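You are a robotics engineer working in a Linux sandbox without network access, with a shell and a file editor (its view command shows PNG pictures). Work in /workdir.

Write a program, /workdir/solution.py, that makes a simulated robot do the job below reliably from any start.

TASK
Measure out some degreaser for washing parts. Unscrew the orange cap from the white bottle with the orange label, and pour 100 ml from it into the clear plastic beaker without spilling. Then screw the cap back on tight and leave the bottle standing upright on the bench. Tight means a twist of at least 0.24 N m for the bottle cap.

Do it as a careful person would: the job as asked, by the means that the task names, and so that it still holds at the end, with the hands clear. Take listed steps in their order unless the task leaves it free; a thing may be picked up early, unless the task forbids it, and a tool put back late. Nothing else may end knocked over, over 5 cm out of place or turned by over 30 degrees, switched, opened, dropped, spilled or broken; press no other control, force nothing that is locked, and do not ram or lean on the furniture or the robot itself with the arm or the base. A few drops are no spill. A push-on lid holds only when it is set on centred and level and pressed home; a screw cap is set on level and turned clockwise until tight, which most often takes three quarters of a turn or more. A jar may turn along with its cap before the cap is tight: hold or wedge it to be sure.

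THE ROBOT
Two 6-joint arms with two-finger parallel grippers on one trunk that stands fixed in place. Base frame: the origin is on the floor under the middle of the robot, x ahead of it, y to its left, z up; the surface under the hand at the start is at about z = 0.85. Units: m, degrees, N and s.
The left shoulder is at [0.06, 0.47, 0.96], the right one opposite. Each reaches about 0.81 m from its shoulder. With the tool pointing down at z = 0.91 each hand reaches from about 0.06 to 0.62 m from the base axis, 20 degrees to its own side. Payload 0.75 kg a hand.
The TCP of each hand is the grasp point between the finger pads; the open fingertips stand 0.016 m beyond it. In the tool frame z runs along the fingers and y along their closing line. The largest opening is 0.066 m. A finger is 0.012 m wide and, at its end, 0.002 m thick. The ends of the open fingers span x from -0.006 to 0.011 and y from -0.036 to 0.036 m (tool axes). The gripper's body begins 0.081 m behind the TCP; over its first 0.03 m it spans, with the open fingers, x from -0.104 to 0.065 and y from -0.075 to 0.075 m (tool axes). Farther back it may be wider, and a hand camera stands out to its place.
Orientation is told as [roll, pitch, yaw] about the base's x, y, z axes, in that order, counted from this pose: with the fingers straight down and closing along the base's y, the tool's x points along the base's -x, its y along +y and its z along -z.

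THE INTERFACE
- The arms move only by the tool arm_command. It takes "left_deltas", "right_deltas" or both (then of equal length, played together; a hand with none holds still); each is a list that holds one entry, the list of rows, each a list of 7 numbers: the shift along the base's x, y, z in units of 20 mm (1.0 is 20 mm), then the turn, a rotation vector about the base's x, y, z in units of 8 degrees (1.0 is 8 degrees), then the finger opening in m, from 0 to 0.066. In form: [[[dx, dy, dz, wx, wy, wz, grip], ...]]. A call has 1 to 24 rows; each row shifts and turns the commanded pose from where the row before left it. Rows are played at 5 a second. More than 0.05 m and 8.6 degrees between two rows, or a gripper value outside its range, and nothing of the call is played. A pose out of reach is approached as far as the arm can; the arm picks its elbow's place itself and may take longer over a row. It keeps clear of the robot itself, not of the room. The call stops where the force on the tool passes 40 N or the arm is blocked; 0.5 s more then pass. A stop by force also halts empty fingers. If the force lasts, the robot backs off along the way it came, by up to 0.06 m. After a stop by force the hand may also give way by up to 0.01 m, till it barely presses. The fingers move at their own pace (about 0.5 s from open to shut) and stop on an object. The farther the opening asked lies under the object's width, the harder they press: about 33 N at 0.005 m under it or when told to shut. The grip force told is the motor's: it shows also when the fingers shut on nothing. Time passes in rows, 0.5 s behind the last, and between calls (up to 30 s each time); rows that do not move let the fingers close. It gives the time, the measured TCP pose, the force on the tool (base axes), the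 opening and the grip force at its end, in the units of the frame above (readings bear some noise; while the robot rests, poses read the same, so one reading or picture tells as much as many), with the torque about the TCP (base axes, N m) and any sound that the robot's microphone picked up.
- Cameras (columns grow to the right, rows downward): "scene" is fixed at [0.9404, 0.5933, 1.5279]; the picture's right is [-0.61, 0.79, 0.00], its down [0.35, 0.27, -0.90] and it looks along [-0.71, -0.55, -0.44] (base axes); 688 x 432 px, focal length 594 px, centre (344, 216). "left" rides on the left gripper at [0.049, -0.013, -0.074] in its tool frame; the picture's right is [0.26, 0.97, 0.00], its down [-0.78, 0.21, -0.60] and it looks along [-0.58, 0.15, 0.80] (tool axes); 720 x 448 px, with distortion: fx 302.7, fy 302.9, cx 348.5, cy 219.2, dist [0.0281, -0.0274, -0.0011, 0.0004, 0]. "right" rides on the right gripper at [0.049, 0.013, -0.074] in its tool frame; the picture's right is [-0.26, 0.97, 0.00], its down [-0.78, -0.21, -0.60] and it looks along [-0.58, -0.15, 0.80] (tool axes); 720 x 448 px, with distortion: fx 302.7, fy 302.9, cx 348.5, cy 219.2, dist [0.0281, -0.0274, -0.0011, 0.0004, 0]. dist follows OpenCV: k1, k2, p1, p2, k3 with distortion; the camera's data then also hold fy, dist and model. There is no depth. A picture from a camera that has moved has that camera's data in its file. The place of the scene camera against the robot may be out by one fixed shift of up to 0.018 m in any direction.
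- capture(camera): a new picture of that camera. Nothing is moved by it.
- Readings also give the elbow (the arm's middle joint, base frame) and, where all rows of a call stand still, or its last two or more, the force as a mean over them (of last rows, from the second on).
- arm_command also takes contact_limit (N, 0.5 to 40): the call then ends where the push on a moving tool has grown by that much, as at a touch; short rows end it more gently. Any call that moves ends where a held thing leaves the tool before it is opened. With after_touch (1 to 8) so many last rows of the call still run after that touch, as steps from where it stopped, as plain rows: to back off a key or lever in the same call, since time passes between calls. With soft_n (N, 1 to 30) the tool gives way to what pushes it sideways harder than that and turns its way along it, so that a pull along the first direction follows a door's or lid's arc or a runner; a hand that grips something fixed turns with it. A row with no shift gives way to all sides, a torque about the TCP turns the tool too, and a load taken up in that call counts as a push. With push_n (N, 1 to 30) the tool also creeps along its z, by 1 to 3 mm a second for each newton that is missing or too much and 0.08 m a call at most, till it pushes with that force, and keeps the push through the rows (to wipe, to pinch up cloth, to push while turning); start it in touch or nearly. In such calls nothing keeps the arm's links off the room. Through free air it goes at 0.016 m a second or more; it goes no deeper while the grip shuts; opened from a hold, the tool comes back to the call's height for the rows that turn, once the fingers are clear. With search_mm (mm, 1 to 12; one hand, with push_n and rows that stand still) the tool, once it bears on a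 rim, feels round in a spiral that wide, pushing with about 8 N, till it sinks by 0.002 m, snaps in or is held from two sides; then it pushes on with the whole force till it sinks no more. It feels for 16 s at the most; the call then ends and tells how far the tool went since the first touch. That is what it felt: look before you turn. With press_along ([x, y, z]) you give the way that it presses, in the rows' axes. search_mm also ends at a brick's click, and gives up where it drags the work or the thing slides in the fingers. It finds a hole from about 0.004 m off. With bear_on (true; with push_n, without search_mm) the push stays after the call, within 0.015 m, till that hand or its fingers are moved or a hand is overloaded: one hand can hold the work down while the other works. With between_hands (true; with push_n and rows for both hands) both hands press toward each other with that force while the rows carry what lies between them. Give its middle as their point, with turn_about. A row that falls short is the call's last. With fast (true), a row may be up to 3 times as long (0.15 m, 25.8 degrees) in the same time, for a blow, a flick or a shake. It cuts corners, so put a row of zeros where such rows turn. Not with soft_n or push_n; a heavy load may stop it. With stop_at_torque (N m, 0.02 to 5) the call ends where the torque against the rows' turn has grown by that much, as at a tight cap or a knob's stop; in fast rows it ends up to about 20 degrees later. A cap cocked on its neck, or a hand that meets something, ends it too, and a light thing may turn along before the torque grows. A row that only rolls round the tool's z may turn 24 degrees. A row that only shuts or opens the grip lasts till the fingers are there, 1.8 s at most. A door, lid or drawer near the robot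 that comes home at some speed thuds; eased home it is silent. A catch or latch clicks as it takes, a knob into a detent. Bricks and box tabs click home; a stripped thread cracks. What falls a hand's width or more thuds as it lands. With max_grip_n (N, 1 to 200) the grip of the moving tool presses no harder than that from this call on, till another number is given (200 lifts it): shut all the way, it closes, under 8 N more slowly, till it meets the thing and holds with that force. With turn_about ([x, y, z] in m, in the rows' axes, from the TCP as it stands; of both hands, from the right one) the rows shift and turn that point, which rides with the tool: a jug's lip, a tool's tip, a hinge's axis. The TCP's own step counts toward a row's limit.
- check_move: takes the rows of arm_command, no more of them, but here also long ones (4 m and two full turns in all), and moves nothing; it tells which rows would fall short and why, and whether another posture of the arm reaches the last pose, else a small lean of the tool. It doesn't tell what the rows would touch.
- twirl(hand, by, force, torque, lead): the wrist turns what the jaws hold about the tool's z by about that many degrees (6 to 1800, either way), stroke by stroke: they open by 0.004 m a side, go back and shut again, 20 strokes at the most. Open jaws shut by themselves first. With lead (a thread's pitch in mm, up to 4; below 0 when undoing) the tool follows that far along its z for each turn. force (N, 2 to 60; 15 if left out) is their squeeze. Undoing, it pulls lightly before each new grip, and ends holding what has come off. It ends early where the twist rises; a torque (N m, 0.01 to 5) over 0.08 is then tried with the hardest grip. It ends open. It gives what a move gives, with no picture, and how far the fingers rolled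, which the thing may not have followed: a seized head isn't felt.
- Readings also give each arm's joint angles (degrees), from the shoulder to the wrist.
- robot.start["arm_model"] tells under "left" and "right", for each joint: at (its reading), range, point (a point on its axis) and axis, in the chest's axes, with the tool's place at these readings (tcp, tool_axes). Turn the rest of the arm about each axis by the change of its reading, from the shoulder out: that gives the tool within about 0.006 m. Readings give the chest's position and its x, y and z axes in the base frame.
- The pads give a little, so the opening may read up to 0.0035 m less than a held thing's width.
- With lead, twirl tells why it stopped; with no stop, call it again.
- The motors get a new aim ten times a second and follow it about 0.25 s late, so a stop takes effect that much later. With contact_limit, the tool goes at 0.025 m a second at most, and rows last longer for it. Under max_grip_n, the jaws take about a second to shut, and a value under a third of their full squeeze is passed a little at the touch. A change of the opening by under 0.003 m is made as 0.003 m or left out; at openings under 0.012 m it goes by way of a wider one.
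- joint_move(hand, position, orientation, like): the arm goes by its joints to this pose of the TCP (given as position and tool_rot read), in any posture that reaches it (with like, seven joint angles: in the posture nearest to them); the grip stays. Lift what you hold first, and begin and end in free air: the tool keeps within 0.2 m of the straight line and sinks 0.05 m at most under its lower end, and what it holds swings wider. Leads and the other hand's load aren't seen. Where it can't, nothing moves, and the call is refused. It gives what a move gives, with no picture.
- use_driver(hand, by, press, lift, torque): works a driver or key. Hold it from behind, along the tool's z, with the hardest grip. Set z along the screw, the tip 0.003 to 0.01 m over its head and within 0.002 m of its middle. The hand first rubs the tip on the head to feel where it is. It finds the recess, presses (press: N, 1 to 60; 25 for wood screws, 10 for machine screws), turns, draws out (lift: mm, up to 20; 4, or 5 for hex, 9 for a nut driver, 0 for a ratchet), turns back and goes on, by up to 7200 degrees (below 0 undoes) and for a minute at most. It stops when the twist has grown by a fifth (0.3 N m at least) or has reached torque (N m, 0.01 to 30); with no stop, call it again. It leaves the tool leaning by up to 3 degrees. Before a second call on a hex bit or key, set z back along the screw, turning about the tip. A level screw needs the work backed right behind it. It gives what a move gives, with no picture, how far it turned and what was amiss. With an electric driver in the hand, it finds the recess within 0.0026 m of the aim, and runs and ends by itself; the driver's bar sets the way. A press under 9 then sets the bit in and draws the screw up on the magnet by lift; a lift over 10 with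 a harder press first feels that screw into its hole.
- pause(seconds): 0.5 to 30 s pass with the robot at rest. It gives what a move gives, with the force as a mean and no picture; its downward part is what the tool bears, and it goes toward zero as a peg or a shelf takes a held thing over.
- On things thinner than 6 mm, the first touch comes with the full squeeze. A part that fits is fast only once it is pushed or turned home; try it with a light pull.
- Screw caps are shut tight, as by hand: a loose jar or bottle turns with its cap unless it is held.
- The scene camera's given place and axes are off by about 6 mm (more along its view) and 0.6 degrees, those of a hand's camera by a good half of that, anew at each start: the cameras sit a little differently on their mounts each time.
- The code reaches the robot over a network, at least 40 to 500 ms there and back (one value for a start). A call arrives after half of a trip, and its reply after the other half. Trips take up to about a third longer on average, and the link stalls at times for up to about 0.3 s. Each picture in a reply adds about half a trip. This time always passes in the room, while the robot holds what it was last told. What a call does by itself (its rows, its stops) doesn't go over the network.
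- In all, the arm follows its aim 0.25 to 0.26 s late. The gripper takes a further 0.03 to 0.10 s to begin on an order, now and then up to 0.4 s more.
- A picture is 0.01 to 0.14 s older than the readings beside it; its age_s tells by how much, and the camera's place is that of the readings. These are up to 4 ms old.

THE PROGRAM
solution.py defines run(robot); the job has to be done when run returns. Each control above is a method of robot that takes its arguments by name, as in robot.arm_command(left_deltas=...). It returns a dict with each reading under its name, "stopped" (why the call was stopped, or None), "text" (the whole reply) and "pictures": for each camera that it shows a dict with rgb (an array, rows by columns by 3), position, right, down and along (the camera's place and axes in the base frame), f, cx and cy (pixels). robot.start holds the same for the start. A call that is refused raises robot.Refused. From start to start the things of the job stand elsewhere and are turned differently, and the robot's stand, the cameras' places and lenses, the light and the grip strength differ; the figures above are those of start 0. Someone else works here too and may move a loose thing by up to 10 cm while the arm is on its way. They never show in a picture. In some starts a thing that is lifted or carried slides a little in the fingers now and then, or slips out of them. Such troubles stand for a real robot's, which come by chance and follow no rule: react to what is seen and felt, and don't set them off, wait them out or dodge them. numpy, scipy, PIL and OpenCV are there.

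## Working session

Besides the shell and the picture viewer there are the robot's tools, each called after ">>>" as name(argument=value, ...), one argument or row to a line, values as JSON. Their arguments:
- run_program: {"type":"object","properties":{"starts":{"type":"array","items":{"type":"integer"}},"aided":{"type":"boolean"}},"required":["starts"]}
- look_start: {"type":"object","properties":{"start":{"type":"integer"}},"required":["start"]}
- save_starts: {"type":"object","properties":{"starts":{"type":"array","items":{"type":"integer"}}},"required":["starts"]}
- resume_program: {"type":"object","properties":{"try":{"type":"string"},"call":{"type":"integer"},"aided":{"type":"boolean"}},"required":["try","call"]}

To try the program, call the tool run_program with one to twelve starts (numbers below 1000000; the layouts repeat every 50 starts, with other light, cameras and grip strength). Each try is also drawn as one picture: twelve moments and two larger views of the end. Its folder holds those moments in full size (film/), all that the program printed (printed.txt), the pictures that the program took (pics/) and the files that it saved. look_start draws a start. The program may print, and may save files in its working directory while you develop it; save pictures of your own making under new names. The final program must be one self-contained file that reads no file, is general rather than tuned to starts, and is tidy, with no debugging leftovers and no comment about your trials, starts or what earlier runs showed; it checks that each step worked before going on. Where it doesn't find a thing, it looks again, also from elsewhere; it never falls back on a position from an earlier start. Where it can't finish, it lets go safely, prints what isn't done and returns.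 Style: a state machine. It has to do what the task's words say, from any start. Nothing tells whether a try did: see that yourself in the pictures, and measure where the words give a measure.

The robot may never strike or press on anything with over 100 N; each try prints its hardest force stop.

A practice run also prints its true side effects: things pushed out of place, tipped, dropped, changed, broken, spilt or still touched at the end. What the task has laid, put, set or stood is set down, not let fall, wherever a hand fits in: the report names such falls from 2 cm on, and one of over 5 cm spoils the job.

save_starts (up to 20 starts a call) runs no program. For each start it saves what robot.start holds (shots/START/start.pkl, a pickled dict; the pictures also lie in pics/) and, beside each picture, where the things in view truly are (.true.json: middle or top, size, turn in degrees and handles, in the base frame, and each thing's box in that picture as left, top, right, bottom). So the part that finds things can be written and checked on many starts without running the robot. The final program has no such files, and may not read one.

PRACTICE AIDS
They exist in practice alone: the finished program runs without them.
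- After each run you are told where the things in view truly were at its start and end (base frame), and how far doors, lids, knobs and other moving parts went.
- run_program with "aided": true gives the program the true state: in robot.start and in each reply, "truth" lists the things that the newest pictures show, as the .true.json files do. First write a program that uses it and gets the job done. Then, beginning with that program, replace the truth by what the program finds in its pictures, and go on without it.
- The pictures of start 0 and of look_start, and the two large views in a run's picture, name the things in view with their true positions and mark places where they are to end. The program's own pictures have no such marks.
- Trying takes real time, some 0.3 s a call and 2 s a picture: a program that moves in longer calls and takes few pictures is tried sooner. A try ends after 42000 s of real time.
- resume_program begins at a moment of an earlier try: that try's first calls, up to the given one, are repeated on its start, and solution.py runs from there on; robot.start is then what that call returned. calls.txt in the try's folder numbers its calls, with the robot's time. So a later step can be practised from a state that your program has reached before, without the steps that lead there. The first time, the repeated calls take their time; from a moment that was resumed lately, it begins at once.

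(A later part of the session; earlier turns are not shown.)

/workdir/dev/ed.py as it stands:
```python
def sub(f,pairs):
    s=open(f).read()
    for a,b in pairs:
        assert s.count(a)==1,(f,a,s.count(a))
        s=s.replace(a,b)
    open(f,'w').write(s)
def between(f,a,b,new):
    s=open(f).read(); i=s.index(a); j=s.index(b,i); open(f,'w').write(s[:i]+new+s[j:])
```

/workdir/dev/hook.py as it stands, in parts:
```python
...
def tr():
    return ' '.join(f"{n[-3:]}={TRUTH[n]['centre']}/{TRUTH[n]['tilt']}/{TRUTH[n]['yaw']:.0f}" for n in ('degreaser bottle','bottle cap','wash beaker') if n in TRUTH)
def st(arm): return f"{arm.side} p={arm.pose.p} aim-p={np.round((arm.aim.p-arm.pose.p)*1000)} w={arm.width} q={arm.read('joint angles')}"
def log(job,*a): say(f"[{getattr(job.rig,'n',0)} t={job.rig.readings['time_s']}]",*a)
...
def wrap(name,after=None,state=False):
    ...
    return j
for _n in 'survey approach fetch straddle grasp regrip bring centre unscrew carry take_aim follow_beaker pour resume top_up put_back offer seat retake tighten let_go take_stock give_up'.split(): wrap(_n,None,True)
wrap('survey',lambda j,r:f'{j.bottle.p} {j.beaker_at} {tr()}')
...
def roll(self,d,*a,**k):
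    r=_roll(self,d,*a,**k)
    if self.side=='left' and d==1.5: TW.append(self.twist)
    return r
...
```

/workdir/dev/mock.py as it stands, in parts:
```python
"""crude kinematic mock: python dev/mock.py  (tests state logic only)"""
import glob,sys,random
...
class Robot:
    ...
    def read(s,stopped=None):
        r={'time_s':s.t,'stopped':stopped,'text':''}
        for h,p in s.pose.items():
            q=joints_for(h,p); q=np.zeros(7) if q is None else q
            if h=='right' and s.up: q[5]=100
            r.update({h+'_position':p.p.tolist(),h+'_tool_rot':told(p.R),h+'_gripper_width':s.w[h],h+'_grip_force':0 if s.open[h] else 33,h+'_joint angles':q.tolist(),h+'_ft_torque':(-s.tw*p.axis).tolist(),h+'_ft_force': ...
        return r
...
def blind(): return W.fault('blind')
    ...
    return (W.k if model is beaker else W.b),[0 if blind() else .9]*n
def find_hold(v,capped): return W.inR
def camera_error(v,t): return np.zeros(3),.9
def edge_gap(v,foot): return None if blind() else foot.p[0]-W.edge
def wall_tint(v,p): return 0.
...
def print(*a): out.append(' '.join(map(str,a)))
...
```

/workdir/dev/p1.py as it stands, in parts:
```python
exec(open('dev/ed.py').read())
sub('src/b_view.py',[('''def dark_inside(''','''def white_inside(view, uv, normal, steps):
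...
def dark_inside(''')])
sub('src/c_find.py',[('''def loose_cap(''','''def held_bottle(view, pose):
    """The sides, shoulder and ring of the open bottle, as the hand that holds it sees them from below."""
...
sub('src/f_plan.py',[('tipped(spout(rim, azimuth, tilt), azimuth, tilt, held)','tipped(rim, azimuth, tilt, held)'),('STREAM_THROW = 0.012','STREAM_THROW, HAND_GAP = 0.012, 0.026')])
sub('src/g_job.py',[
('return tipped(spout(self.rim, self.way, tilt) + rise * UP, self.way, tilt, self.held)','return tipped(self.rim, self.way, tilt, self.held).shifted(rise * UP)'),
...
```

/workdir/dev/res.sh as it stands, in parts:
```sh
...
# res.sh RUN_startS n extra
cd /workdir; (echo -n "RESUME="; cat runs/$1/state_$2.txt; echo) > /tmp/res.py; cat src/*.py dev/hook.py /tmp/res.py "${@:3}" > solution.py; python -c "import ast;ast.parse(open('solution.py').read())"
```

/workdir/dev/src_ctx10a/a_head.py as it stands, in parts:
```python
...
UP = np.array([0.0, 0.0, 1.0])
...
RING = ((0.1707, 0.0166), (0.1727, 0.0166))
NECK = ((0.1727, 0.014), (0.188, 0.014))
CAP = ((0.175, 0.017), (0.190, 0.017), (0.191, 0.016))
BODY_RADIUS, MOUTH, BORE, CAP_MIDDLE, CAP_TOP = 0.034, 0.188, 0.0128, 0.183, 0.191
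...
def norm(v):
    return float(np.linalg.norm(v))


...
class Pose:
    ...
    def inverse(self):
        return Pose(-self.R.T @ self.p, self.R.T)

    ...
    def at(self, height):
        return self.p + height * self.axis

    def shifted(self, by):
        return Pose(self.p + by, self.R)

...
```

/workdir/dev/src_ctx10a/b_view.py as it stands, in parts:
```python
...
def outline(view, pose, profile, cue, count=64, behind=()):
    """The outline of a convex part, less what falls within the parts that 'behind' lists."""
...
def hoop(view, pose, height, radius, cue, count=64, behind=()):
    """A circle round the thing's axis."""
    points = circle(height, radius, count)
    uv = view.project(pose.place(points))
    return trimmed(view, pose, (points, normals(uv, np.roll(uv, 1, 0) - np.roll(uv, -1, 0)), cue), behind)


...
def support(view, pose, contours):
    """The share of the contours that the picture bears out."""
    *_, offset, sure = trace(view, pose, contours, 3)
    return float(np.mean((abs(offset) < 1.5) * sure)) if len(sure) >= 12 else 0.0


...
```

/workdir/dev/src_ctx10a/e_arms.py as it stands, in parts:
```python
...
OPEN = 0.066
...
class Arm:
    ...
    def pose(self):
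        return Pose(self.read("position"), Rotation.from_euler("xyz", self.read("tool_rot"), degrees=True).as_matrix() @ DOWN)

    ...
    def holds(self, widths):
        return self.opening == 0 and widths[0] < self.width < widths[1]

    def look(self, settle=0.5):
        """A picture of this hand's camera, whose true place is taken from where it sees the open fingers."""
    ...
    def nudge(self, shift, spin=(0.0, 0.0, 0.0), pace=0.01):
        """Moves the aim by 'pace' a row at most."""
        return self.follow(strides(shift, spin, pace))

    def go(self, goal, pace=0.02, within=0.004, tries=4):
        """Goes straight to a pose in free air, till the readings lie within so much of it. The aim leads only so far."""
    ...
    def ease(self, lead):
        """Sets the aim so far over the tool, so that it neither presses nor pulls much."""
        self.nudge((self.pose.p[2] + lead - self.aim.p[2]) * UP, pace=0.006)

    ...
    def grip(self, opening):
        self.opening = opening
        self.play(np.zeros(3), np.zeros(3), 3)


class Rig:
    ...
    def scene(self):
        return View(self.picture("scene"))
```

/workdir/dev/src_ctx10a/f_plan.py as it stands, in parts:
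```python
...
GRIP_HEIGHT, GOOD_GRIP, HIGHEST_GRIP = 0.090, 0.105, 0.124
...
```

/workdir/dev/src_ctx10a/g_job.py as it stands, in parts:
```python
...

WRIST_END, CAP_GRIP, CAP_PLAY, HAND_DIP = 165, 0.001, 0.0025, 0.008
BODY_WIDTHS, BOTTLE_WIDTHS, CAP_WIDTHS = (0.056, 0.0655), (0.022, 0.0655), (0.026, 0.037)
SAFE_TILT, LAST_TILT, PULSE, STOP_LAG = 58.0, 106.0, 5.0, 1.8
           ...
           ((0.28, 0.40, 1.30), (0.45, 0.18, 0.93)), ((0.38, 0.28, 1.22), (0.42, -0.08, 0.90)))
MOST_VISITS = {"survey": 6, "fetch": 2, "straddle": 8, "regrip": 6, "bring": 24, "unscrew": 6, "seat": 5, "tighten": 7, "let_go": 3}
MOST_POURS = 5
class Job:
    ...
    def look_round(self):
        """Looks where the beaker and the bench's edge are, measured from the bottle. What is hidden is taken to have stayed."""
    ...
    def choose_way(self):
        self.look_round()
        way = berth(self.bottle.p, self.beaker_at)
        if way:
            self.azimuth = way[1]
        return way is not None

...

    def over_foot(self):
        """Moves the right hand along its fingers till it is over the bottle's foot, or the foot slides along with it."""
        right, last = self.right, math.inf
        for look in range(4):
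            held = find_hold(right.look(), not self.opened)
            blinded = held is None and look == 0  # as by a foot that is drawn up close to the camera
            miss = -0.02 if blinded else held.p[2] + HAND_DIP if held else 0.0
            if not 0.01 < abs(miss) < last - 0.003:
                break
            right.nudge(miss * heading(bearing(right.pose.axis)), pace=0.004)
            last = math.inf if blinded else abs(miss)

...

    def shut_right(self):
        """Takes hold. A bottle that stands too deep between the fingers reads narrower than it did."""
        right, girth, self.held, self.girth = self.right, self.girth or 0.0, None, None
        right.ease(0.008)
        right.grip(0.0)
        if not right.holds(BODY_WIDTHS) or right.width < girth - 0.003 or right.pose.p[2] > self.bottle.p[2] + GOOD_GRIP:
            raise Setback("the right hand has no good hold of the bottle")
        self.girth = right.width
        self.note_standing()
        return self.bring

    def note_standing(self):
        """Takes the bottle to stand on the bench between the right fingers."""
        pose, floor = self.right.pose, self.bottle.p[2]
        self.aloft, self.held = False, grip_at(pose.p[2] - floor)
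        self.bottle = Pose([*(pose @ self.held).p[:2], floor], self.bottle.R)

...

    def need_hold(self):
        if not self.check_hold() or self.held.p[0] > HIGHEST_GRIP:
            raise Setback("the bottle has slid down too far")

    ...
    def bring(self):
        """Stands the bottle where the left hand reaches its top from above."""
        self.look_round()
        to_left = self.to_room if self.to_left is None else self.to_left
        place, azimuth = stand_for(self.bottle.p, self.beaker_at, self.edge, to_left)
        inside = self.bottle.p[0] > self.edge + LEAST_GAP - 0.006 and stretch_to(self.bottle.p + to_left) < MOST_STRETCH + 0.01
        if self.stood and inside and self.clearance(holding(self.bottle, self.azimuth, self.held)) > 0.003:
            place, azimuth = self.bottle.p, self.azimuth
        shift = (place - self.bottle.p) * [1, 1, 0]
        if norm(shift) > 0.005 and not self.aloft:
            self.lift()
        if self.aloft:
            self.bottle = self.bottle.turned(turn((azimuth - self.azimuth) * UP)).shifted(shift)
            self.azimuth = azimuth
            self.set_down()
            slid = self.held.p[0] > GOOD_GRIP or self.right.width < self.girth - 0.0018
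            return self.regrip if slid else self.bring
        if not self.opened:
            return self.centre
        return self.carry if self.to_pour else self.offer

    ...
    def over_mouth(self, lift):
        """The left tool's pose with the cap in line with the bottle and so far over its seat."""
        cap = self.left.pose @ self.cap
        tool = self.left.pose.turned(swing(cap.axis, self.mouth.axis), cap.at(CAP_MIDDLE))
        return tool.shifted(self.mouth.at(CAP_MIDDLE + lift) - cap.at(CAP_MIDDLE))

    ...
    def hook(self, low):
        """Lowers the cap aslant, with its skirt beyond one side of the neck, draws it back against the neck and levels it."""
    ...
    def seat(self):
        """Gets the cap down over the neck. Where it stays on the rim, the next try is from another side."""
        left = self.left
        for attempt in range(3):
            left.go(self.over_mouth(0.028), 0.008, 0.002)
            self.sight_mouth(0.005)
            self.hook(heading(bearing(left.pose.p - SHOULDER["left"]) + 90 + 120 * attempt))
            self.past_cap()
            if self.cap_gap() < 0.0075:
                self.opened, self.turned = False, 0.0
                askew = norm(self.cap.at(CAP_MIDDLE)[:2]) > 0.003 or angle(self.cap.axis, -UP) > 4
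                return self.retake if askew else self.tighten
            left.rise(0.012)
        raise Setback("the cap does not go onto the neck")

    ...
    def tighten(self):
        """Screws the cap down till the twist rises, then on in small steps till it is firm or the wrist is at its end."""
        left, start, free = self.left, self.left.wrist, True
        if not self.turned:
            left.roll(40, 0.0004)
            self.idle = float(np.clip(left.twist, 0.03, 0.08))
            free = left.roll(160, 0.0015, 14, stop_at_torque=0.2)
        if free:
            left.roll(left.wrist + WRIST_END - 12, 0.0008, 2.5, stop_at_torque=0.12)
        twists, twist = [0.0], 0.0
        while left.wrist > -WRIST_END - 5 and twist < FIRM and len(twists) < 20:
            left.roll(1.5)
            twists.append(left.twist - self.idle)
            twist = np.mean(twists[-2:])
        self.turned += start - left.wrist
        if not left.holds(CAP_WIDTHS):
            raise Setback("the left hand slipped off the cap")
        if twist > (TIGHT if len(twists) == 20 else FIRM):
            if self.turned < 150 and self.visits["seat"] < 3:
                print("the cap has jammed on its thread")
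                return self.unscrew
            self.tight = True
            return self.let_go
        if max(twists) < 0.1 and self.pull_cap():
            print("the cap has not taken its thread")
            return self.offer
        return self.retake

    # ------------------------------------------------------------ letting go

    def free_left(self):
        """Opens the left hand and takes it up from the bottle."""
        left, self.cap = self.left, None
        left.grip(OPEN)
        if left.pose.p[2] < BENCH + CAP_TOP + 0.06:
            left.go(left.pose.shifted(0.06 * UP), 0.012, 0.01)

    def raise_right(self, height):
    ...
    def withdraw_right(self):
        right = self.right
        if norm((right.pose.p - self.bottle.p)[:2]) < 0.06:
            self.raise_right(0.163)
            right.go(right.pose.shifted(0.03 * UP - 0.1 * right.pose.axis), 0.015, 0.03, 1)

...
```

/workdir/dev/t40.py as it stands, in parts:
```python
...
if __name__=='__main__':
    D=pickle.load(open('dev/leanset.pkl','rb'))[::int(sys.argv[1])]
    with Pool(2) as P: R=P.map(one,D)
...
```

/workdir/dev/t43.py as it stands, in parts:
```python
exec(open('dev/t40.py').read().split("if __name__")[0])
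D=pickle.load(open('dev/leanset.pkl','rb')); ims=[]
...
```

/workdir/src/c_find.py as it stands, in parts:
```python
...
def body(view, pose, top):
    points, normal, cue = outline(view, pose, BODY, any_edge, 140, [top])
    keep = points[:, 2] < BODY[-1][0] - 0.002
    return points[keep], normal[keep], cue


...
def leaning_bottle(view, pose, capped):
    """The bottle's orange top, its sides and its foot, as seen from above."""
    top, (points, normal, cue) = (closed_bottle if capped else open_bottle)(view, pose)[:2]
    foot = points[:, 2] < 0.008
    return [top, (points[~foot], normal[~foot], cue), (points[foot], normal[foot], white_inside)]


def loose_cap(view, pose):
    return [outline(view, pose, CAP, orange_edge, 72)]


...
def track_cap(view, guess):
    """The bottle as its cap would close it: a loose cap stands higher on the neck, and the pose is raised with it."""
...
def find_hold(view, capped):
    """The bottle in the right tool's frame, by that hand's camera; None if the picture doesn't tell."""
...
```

View /workdir/dev/v.png

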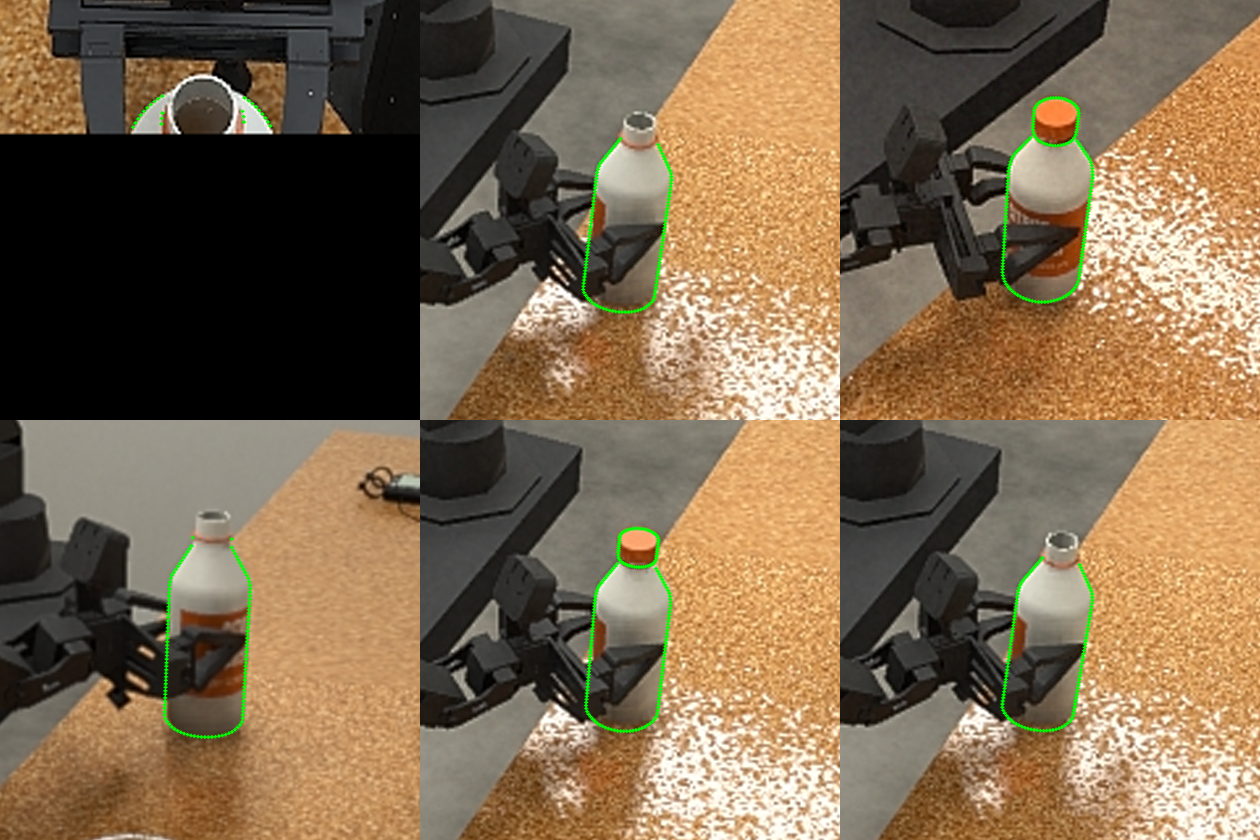

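```bash
cd /workdir; python - <<'E'
exec(open('dev/ed.py').read())
sub('src/c_find.py',[('''    """The bottle's orange top, its sides and its foot, as seen from above."""
    top, (points, normal, cue) = (closed_bottle if capped else open_bottle)(view, pose)[:2]
''','''    """The bottle's cap or mouth, its sides and its foot, as seen from far above."""
    top = outline(view, pose, RING[:1] + CAP, orange_edge, 56) if capped else hoop(view, pose, MOUTH, BORE, dark_inside, 32)
    points, normal, cue = body(view, pose, RING + (CAP if capped else NECK[1:]))
''')])
g='src/g_job.py'
between(g,'    def over_foot(self):','    def shut_right(self):','''    def lean(self):
        """How far, and which way, the top of the bottle leans while the right hand holds it on the bench."""
        tool, capped = self.right.pose, not self.opened
        seen = find_leaning(self.rig.scene(), tool.p + self.to_room + (self.bench - self.bottle.p[2]) * UP, self.held.p[0], capped)
        if seen is None:
            held = find_hold(self.right.look(), capped)
            seen = held and tool @ held
        return np.degrees(np.arcsin(seen.axis * [1, 1, 0])) if seen else np.zeros(3)

    def regrip(self):
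        """Rights the bottle on its foot and lets it stand free, to take it anew."""
        print("the bottle has shifted in the fingers")
        right, last = self.right, math.inf
        right.ease(-0.005)
        for _ in range(4):
            lean = self.lean()
            if not 0.7 * MOST_LEAN < norm(lean) < last - 2:
                break
            right.nudge(-np.radians(lean) * self.held.p[0], pace=0.004)
            last = norm(lean)
        self.note_standing()
        self.withdraw_right()
        return self.straddle

''')
sub(g,[('''        """Takes hold. A bottle that stands too deep between the fingers reads narrower than it did."""
        right, girth, self.held, self.girth = self.right, self.girth or 0.0, None, None
''','''        right, self.held = self.right, None
'''),
('''if not right.holds(BODY_WIDTHS) or right.width < girth - 0.003 or right.pose.p[2]''','''if not right.holds(BODY_WIDTHS) or right.pose.p[2]'''),
('''        self.look_round()
        to_left = self.to_room if self.to_left is None else self.to_left
        place, azimuth = stand_for''','''        if not self.aloft and self.shifted():
            return self.regrip
        self.look_round()
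        to_left = self.to_room if self.to_left is None else self.to_left
        place, azimuth = stand_for'''),
('''            slid = self.held.p[0] > GOOD_GRIP or self.right.width < self.girth - 0.0018
            return self.regrip if slid else self.bring
''','''            return self.bring
'''),
('''    def need_hold(self):
''','''    def shifted(self):
        """Whether the standing bottle has slid or turned in the right fingers since they took it."""
        if self.held.p[0] > GOOD_GRIP or self.right.width < self.girth - 0.0018:
            return True
        return self.stood and self.visits["regrip"] < 3 and norm(self.lean()) > MOST_LEAN

    def need_hold(self):
'''),
('''WRIST_END, CAP_GRIP, CAP_PLAY, HAND_DIP = 165, 0.001, 0.0025, 0.008
''','''WRIST_END, CAP_GRIP, CAP_PLAY, LOOSE_PLAY, MOST_LEAN = 165, 0.001, 0.0025, 0.0018, 8.0
'''),
('''        for attempt in range(3):
            left.go(self.over_mouth(0.028), 0.008, 0.002)
''','''        for attempt in range(3):
            left.roll(left.wrist - WRIST_END)
            left.go(self.over_mouth(0.028), 0.008, 0.002)
'''),
('''            if self.turned < 150 and self.visits["seat"] < 3:
                print("the cap has jammed on its thread")
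                return self.unscrew
            self.tight = True
            return self.let_go
''','''            return self.inspect
'''),
('''    # ------------------------------------------------------------ letting go
''','''    def inspect(self):
        """A cap that has jammed on its thread is as hard to turn as a tight one, but stands higher."""
        left = self.left
        guess = left.pose @ self.cap
        left.grip(OPEN)
        view = left.look()
        self.mouth = track_cap(view, guess) or guess
        self.tight = self.turned > 150 and cap_play(view, self.mouth) < LOOSE_PLAY
        if not self.tight and self.visits["inspect"] < 3:
            print("the cap has jammed on its thread")
            return self.unscrew
        left.grip(0.0)
        return self.let_go

    # ------------------------------------------------------------ letting go
'''),
('"straddle": 8, "regrip": 6,','"straddle": 12, "regrip": 6,')])
s=open('dev/hook.py').read().replace("tighten let_go","tighten inspect let_go")
s+='''wrap('lean',lambda j,r:f'{np.round(r,1)} |{norm(r):.1f}| {st(j.right)} {tr()}')
_fl=find_leaning
def find_leaning(v,g,h,c):
    r=_fl(v,g,h,c); log(JOB,'find_leaning',r and np.round([support(v,r,[k]) for k in leaning_bottle(v,r,c)],2)); return r
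_cp=cap_play
def cap_play(v,b):
    r=_cp(v,b); log(JOB,'cap_play',r*1000,'in tool',v.tool.inverse.place(b.at(CAP_TOP))*1000,tr()); return r
'''
open('dev/hook.py','w').write(s)
s=open('dev/mock.py').read().replace("def find_hold(v,capped): return W.inR","def find_hold(v,capped): return W.inR\ndef find_leaning(v,g,h,c): return None if blind() else W.b\ndef cap_play(v,b): return .0005"); open('dev/mock.py','w').write(s)
s=open('dev/t40.py').read().replace("[::int(sys.argv[1])]","[::int(sys.argv[1])]; D=[d for d in D if d['opened'] or d['tilt']>6] if len(sys.argv)>2 else D"); open('dev/t40.py','w').write(s)
E
grep -n "girth" src/*.py; time OMP_NUM_THREADS=1 timeout 570 python dev/t40.py 1 o
```

```text
src/g_job.py:35:        self.girth = None             # the opening with which it was taken; it shrinks as the bottle comes to lean
src/g_job.py:241:        self.girth = right.width
src/g_job.py:261:        if self.held.p[0] > GOOD_GRIP or self.right.width < self.girth - 0.0018:
053_start55/pics/229_scene.png open t=4.4 true=0 got=28.7 err=28.7 sup=[0.66 0.67 0.48] off=[-8. -0.  9.]
056_start5/pics/205_scene.png open t=3.8 true=0 got=5.7 err=5.7 sup=[0.78 0.78 0.7 ] off=[ 7. -6. -4.]
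056_start31/pics/223_scene.png open t=5.2 true=2 got=7.4 err=5.4 sup=[0.79 0.7  0.78] off=[-2. -1. -6.]
056_start13/pics/348_scene.png open t=6.0 true=22 got=27.1 err=5.1 sup=[0.8  0.64 0.79] off=[ 9.  0. -3.]
056_start13/pics/386_scene.png open t=7.0 true=23 got=27.5 err=4.5 sup=[0.81 0.63 0.78] off=[ 9.  1. -3.]
053_start28/pics/282_scene.png open t=4.2 true=1 got=5.2 err=4.2 sup=[0.88 0.82 0.5 ] off=[-12.   4.  -3.]
049_start0/pics/237_scene.png open t=4.4 true=1 got=5.0 err=4.0 sup=[0.85 0.9  0.44] off=[-4. -0. -5.]
053_start9/pics/232_scene.png open t=2.5 true=1 got=4.9 err=3.9 sup=[0.95 0.89 0.57] off=[-0. -4. -3.]
056_start9/pics/225_scene.png open t=2.5 true=1 got=4.9 err=3.9 sup=[0.76 0.9  0.67] off=[-0. -2. -4.]
056_start30/pics/222_scene.png open t=6.2 true=0 got=3.6 err=3.6 sup=[0.97 0.88 0.78] off=[  2. -15.  -2.]
056_start35/pics/220_scene.png open t=6.4 true=1 got=4.5 err=3.5 sup=[1.   0.8  0.44] off=[  6. -10.  -1.]
053_start26/pics/278_scene.png open t=2.6 true=4 got=7.5 err=3.5 sup=[0.98 0.73 0.83] off=[-4. -2. -6.]
056_start13/pics/072_scene.png cap  t=4.5 true=15 got=15.2 err=2.7 sup=[1.   0.91 0.9 ] off=[ 8. -0. 13.]
056_start13/pics/107_scene.png cap  t=4.7 true=15 got=15.2 err=2.4 sup=[1.   0.87 0.79] off=[ 8. -1. 12.]
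056_start13/pics/090_scene.png cap  t=4.8 true=15 got=15.2 err=2.2 sup=[1.   0.89 0.79] off=[ 8. -0. 12.]
056_start13/pics/099_scene.png cap  t=4.6 true=15 got=15.2 err=2.2 sup=[1.   0.86 0.73] off=[ 8. -0. 12.]
056_start13/pics/081_scene.png cap  t=5.2 true=15 got=15.3 err=1.8 sup=[1.   0.9  0.87] off=[ 8. -1. 13.]
049_start55/pics/317_scene.png open t=2.7 true=3 got=4.5 err=1.5 sup=[0.59 0.77 0.62] off=[ 7. -2. -6.]
049_start27/pics/226_scene.png open t=3.8 true=5 got=6.4 err=1.4 sup=[0.78 0.86 0.94] off=[-3. -4.  5.]
053_start2/pics/211_scene.png open t=5.5 true=1 got=2.3 err=1.3 sup=[1.   0.75 0.5 ] off=[ 4. -3.  4.]
052_start4/pics/044_scene.png cap  t=3.7 true=12 got=12.0 err=1.3 sup=[0.96 0.84 0.9 ] off=[-1. -4.  4.]
053_start13/pics/246_scene.png open t=4.2 true=2 got=3.3 err=1.3 sup=[0.67 0.73 0.52] off=[11. -7.  7.]
056_start34/pics/233_scene.png open t=3.2 true=2 got=0.9 err=1.1 sup=[1.   0.79 0.68] off=[-2. -2. -1.]
053_start16/pics/236_scene.png open t=1.8 true=0 got=1.0 err=1.0 sup=[1. 1. 0.] off=[-1. -8. -3.]
[0.9 2.6 4.2 5.2]
real	2m1.462s
user	3m50.503s
sys	0m0.632s
```

```bash
cd /workdir; python - <<'E'
exec(open('dev/ed.py').read())
between('src/c_find.py','def leaning_bottle(','def loose_cap(','''def leaning_bottle(view, pose, capped):
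    """The bottle's cap or the near half of its ring, its sides and its foot, as seen from far above."""
    top, outward, _ = outline(view, pose, RING[:1] + CAP if capped else RING, orange_edge, 56)
    near = capped | (top[:, :2] @ pose.inverse.place(view.eye)[:2] > 0)
    points, normal, cue = body(view, pose, RING + (CAP if capped else NECK[1:]))
    foot = points[:, 2] < 0.008
    return [(top[near], outward[near], orange_edge), (points[~foot], normal[~foot], cue), (points[foot], normal[foot], white_inside)]


''')
E
time OMP_NUM_THREADS=1 timeout 570 python dev/t40.py 1 o
```

```text
runs/053_start16/pics/236_scene.png NONE true=0 True
053_start9/pics/232_scene.png open t=2.4 true=1 got=11.8 err=10.8 sup=[0.94 0.92 0.52] off=[-3.  7.  6.]
056_start5/pics/205_scene.png open t=3.6 true=0 got=2.9 err=2.9 sup=[1.   0.9  0.96] off=[ 11. -11.   6.]
056_start13/pics/072_scene.png cap  t=4.6 true=15 got=15.2 err=2.7 sup=[1.   0.91 0.9 ] off=[ 8. -0. 13.]
056_start32/pics/294_scene.png open t=3.9 true=0 got=2.6 err=2.6 sup=[0.88 0.89 0.84] off=[-2. -1.  2.]
053_start5/pics/219_scene.png open t=3.8 true=1 got=3.5 err=2.5 sup=[1.   0.9  0.95] off=[ 11. -10.   6.]
056_start30/pics/222_scene.png open t=4.5 true=0 got=2.4 err=2.4 sup=[1.   0.92 0.84] off=[  5. -18.   5.]
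056_start13/pics/107_scene.png cap  t=5.3 true=15 got=15.2 err=2.4 sup=[1.   0.87 0.79] off=[ 8. -1. 12.]
049_start57/pics/239_scene.png open t=3.8 true=2 got=4.3 err=2.3 sup=[0.98 0.68 0.91] off=[-1. -2.  9.]
056_start13/pics/090_scene.png cap  t=4.8 true=15 got=15.2 err=2.2 sup=[1.   0.89 0.79] off=[ 8. -0. 12.]
056_start13/pics/099_scene.png cap  t=7.9 true=15 got=15.2 err=2.2 sup=[1.   0.86 0.73] off=[ 8. -0. 12.]
053_start13/pics/246_scene.png open t=6.0 true=2 got=4.0 err=2.0 sup=[1.   0.81 0.77] off=[ 8. -2. 11.]
049_start63/pics/248_scene.png open t=4.3 true=2 got=3.8 err=1.8 sup=[1.   0.93 0.98] off=[-2.  3.  6.]
056_start13/pics/081_scene.png cap  t=4.7 true=15 got=15.3 err=1.8 sup=[1.   0.9  0.87] off=[ 8. -1. 13.]
053_start55/pics/229_scene.png open t=2.8 true=0 got=1.7 err=1.7 sup=[0.99 0.77 0.66] off=[ 8. -4. -2.]
056_start80/pics/220_scene.png open t=3.9 true=0 got=1.7 err=1.7 sup=[1.   0.85 0.  ] off=[  1. -12.   0.]
049_start65/pics/252_scene.png open t=3.2 true=0 got=1.6 err=1.6 sup=[0.98 0.85 0.59] off=[ 8. -3.  6.]
056_start9/pics/225_scene.png open t=3.0 true=1 got=2.5 err=1.5 sup=[0.92 0.81 0.66] off=[ 0. -5. -3.]
049_start27/pics/226_scene.png open t=3.7 true=5 got=6.4 err=1.4 sup=[1.   0.86 0.92] off=[ 0. -8. 10.]
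052_start4/pics/044_scene.png cap  t=4.3 true=12 got=12.0 err=1.3 sup=[0.96 0.84 0.9 ] off=[-1. -4.  4.]
049_start6/pics/260_scene.png open t=5.5 true=0 got=1.1 err=1.1 sup=[0.99 0.76 0.84] off=[ 3. 10.  4.]
056_start26/pics/288_scene.png open t=3.1 true=0 got=1.1 err=1.1 sup=[0.98 0.83 0.88] off=[-12.  -7.   2.]
049_start28/pics/289_scene.png open t=3.7 true=4 got=2.9 err=1.1 sup=[0.99 0.83 1.  ] off=[-10.   9.   3.]
056_start2/pics/228_scene.png open t=7.9 true=0 got=0.9 err=0.9 sup=[1.   0.86 0.86] off=[7. 2. 5.]
[0.9 1.8 2.5 2.8]
real	2m6.144s
user	3m46.242s
sys	0m0.773s
```

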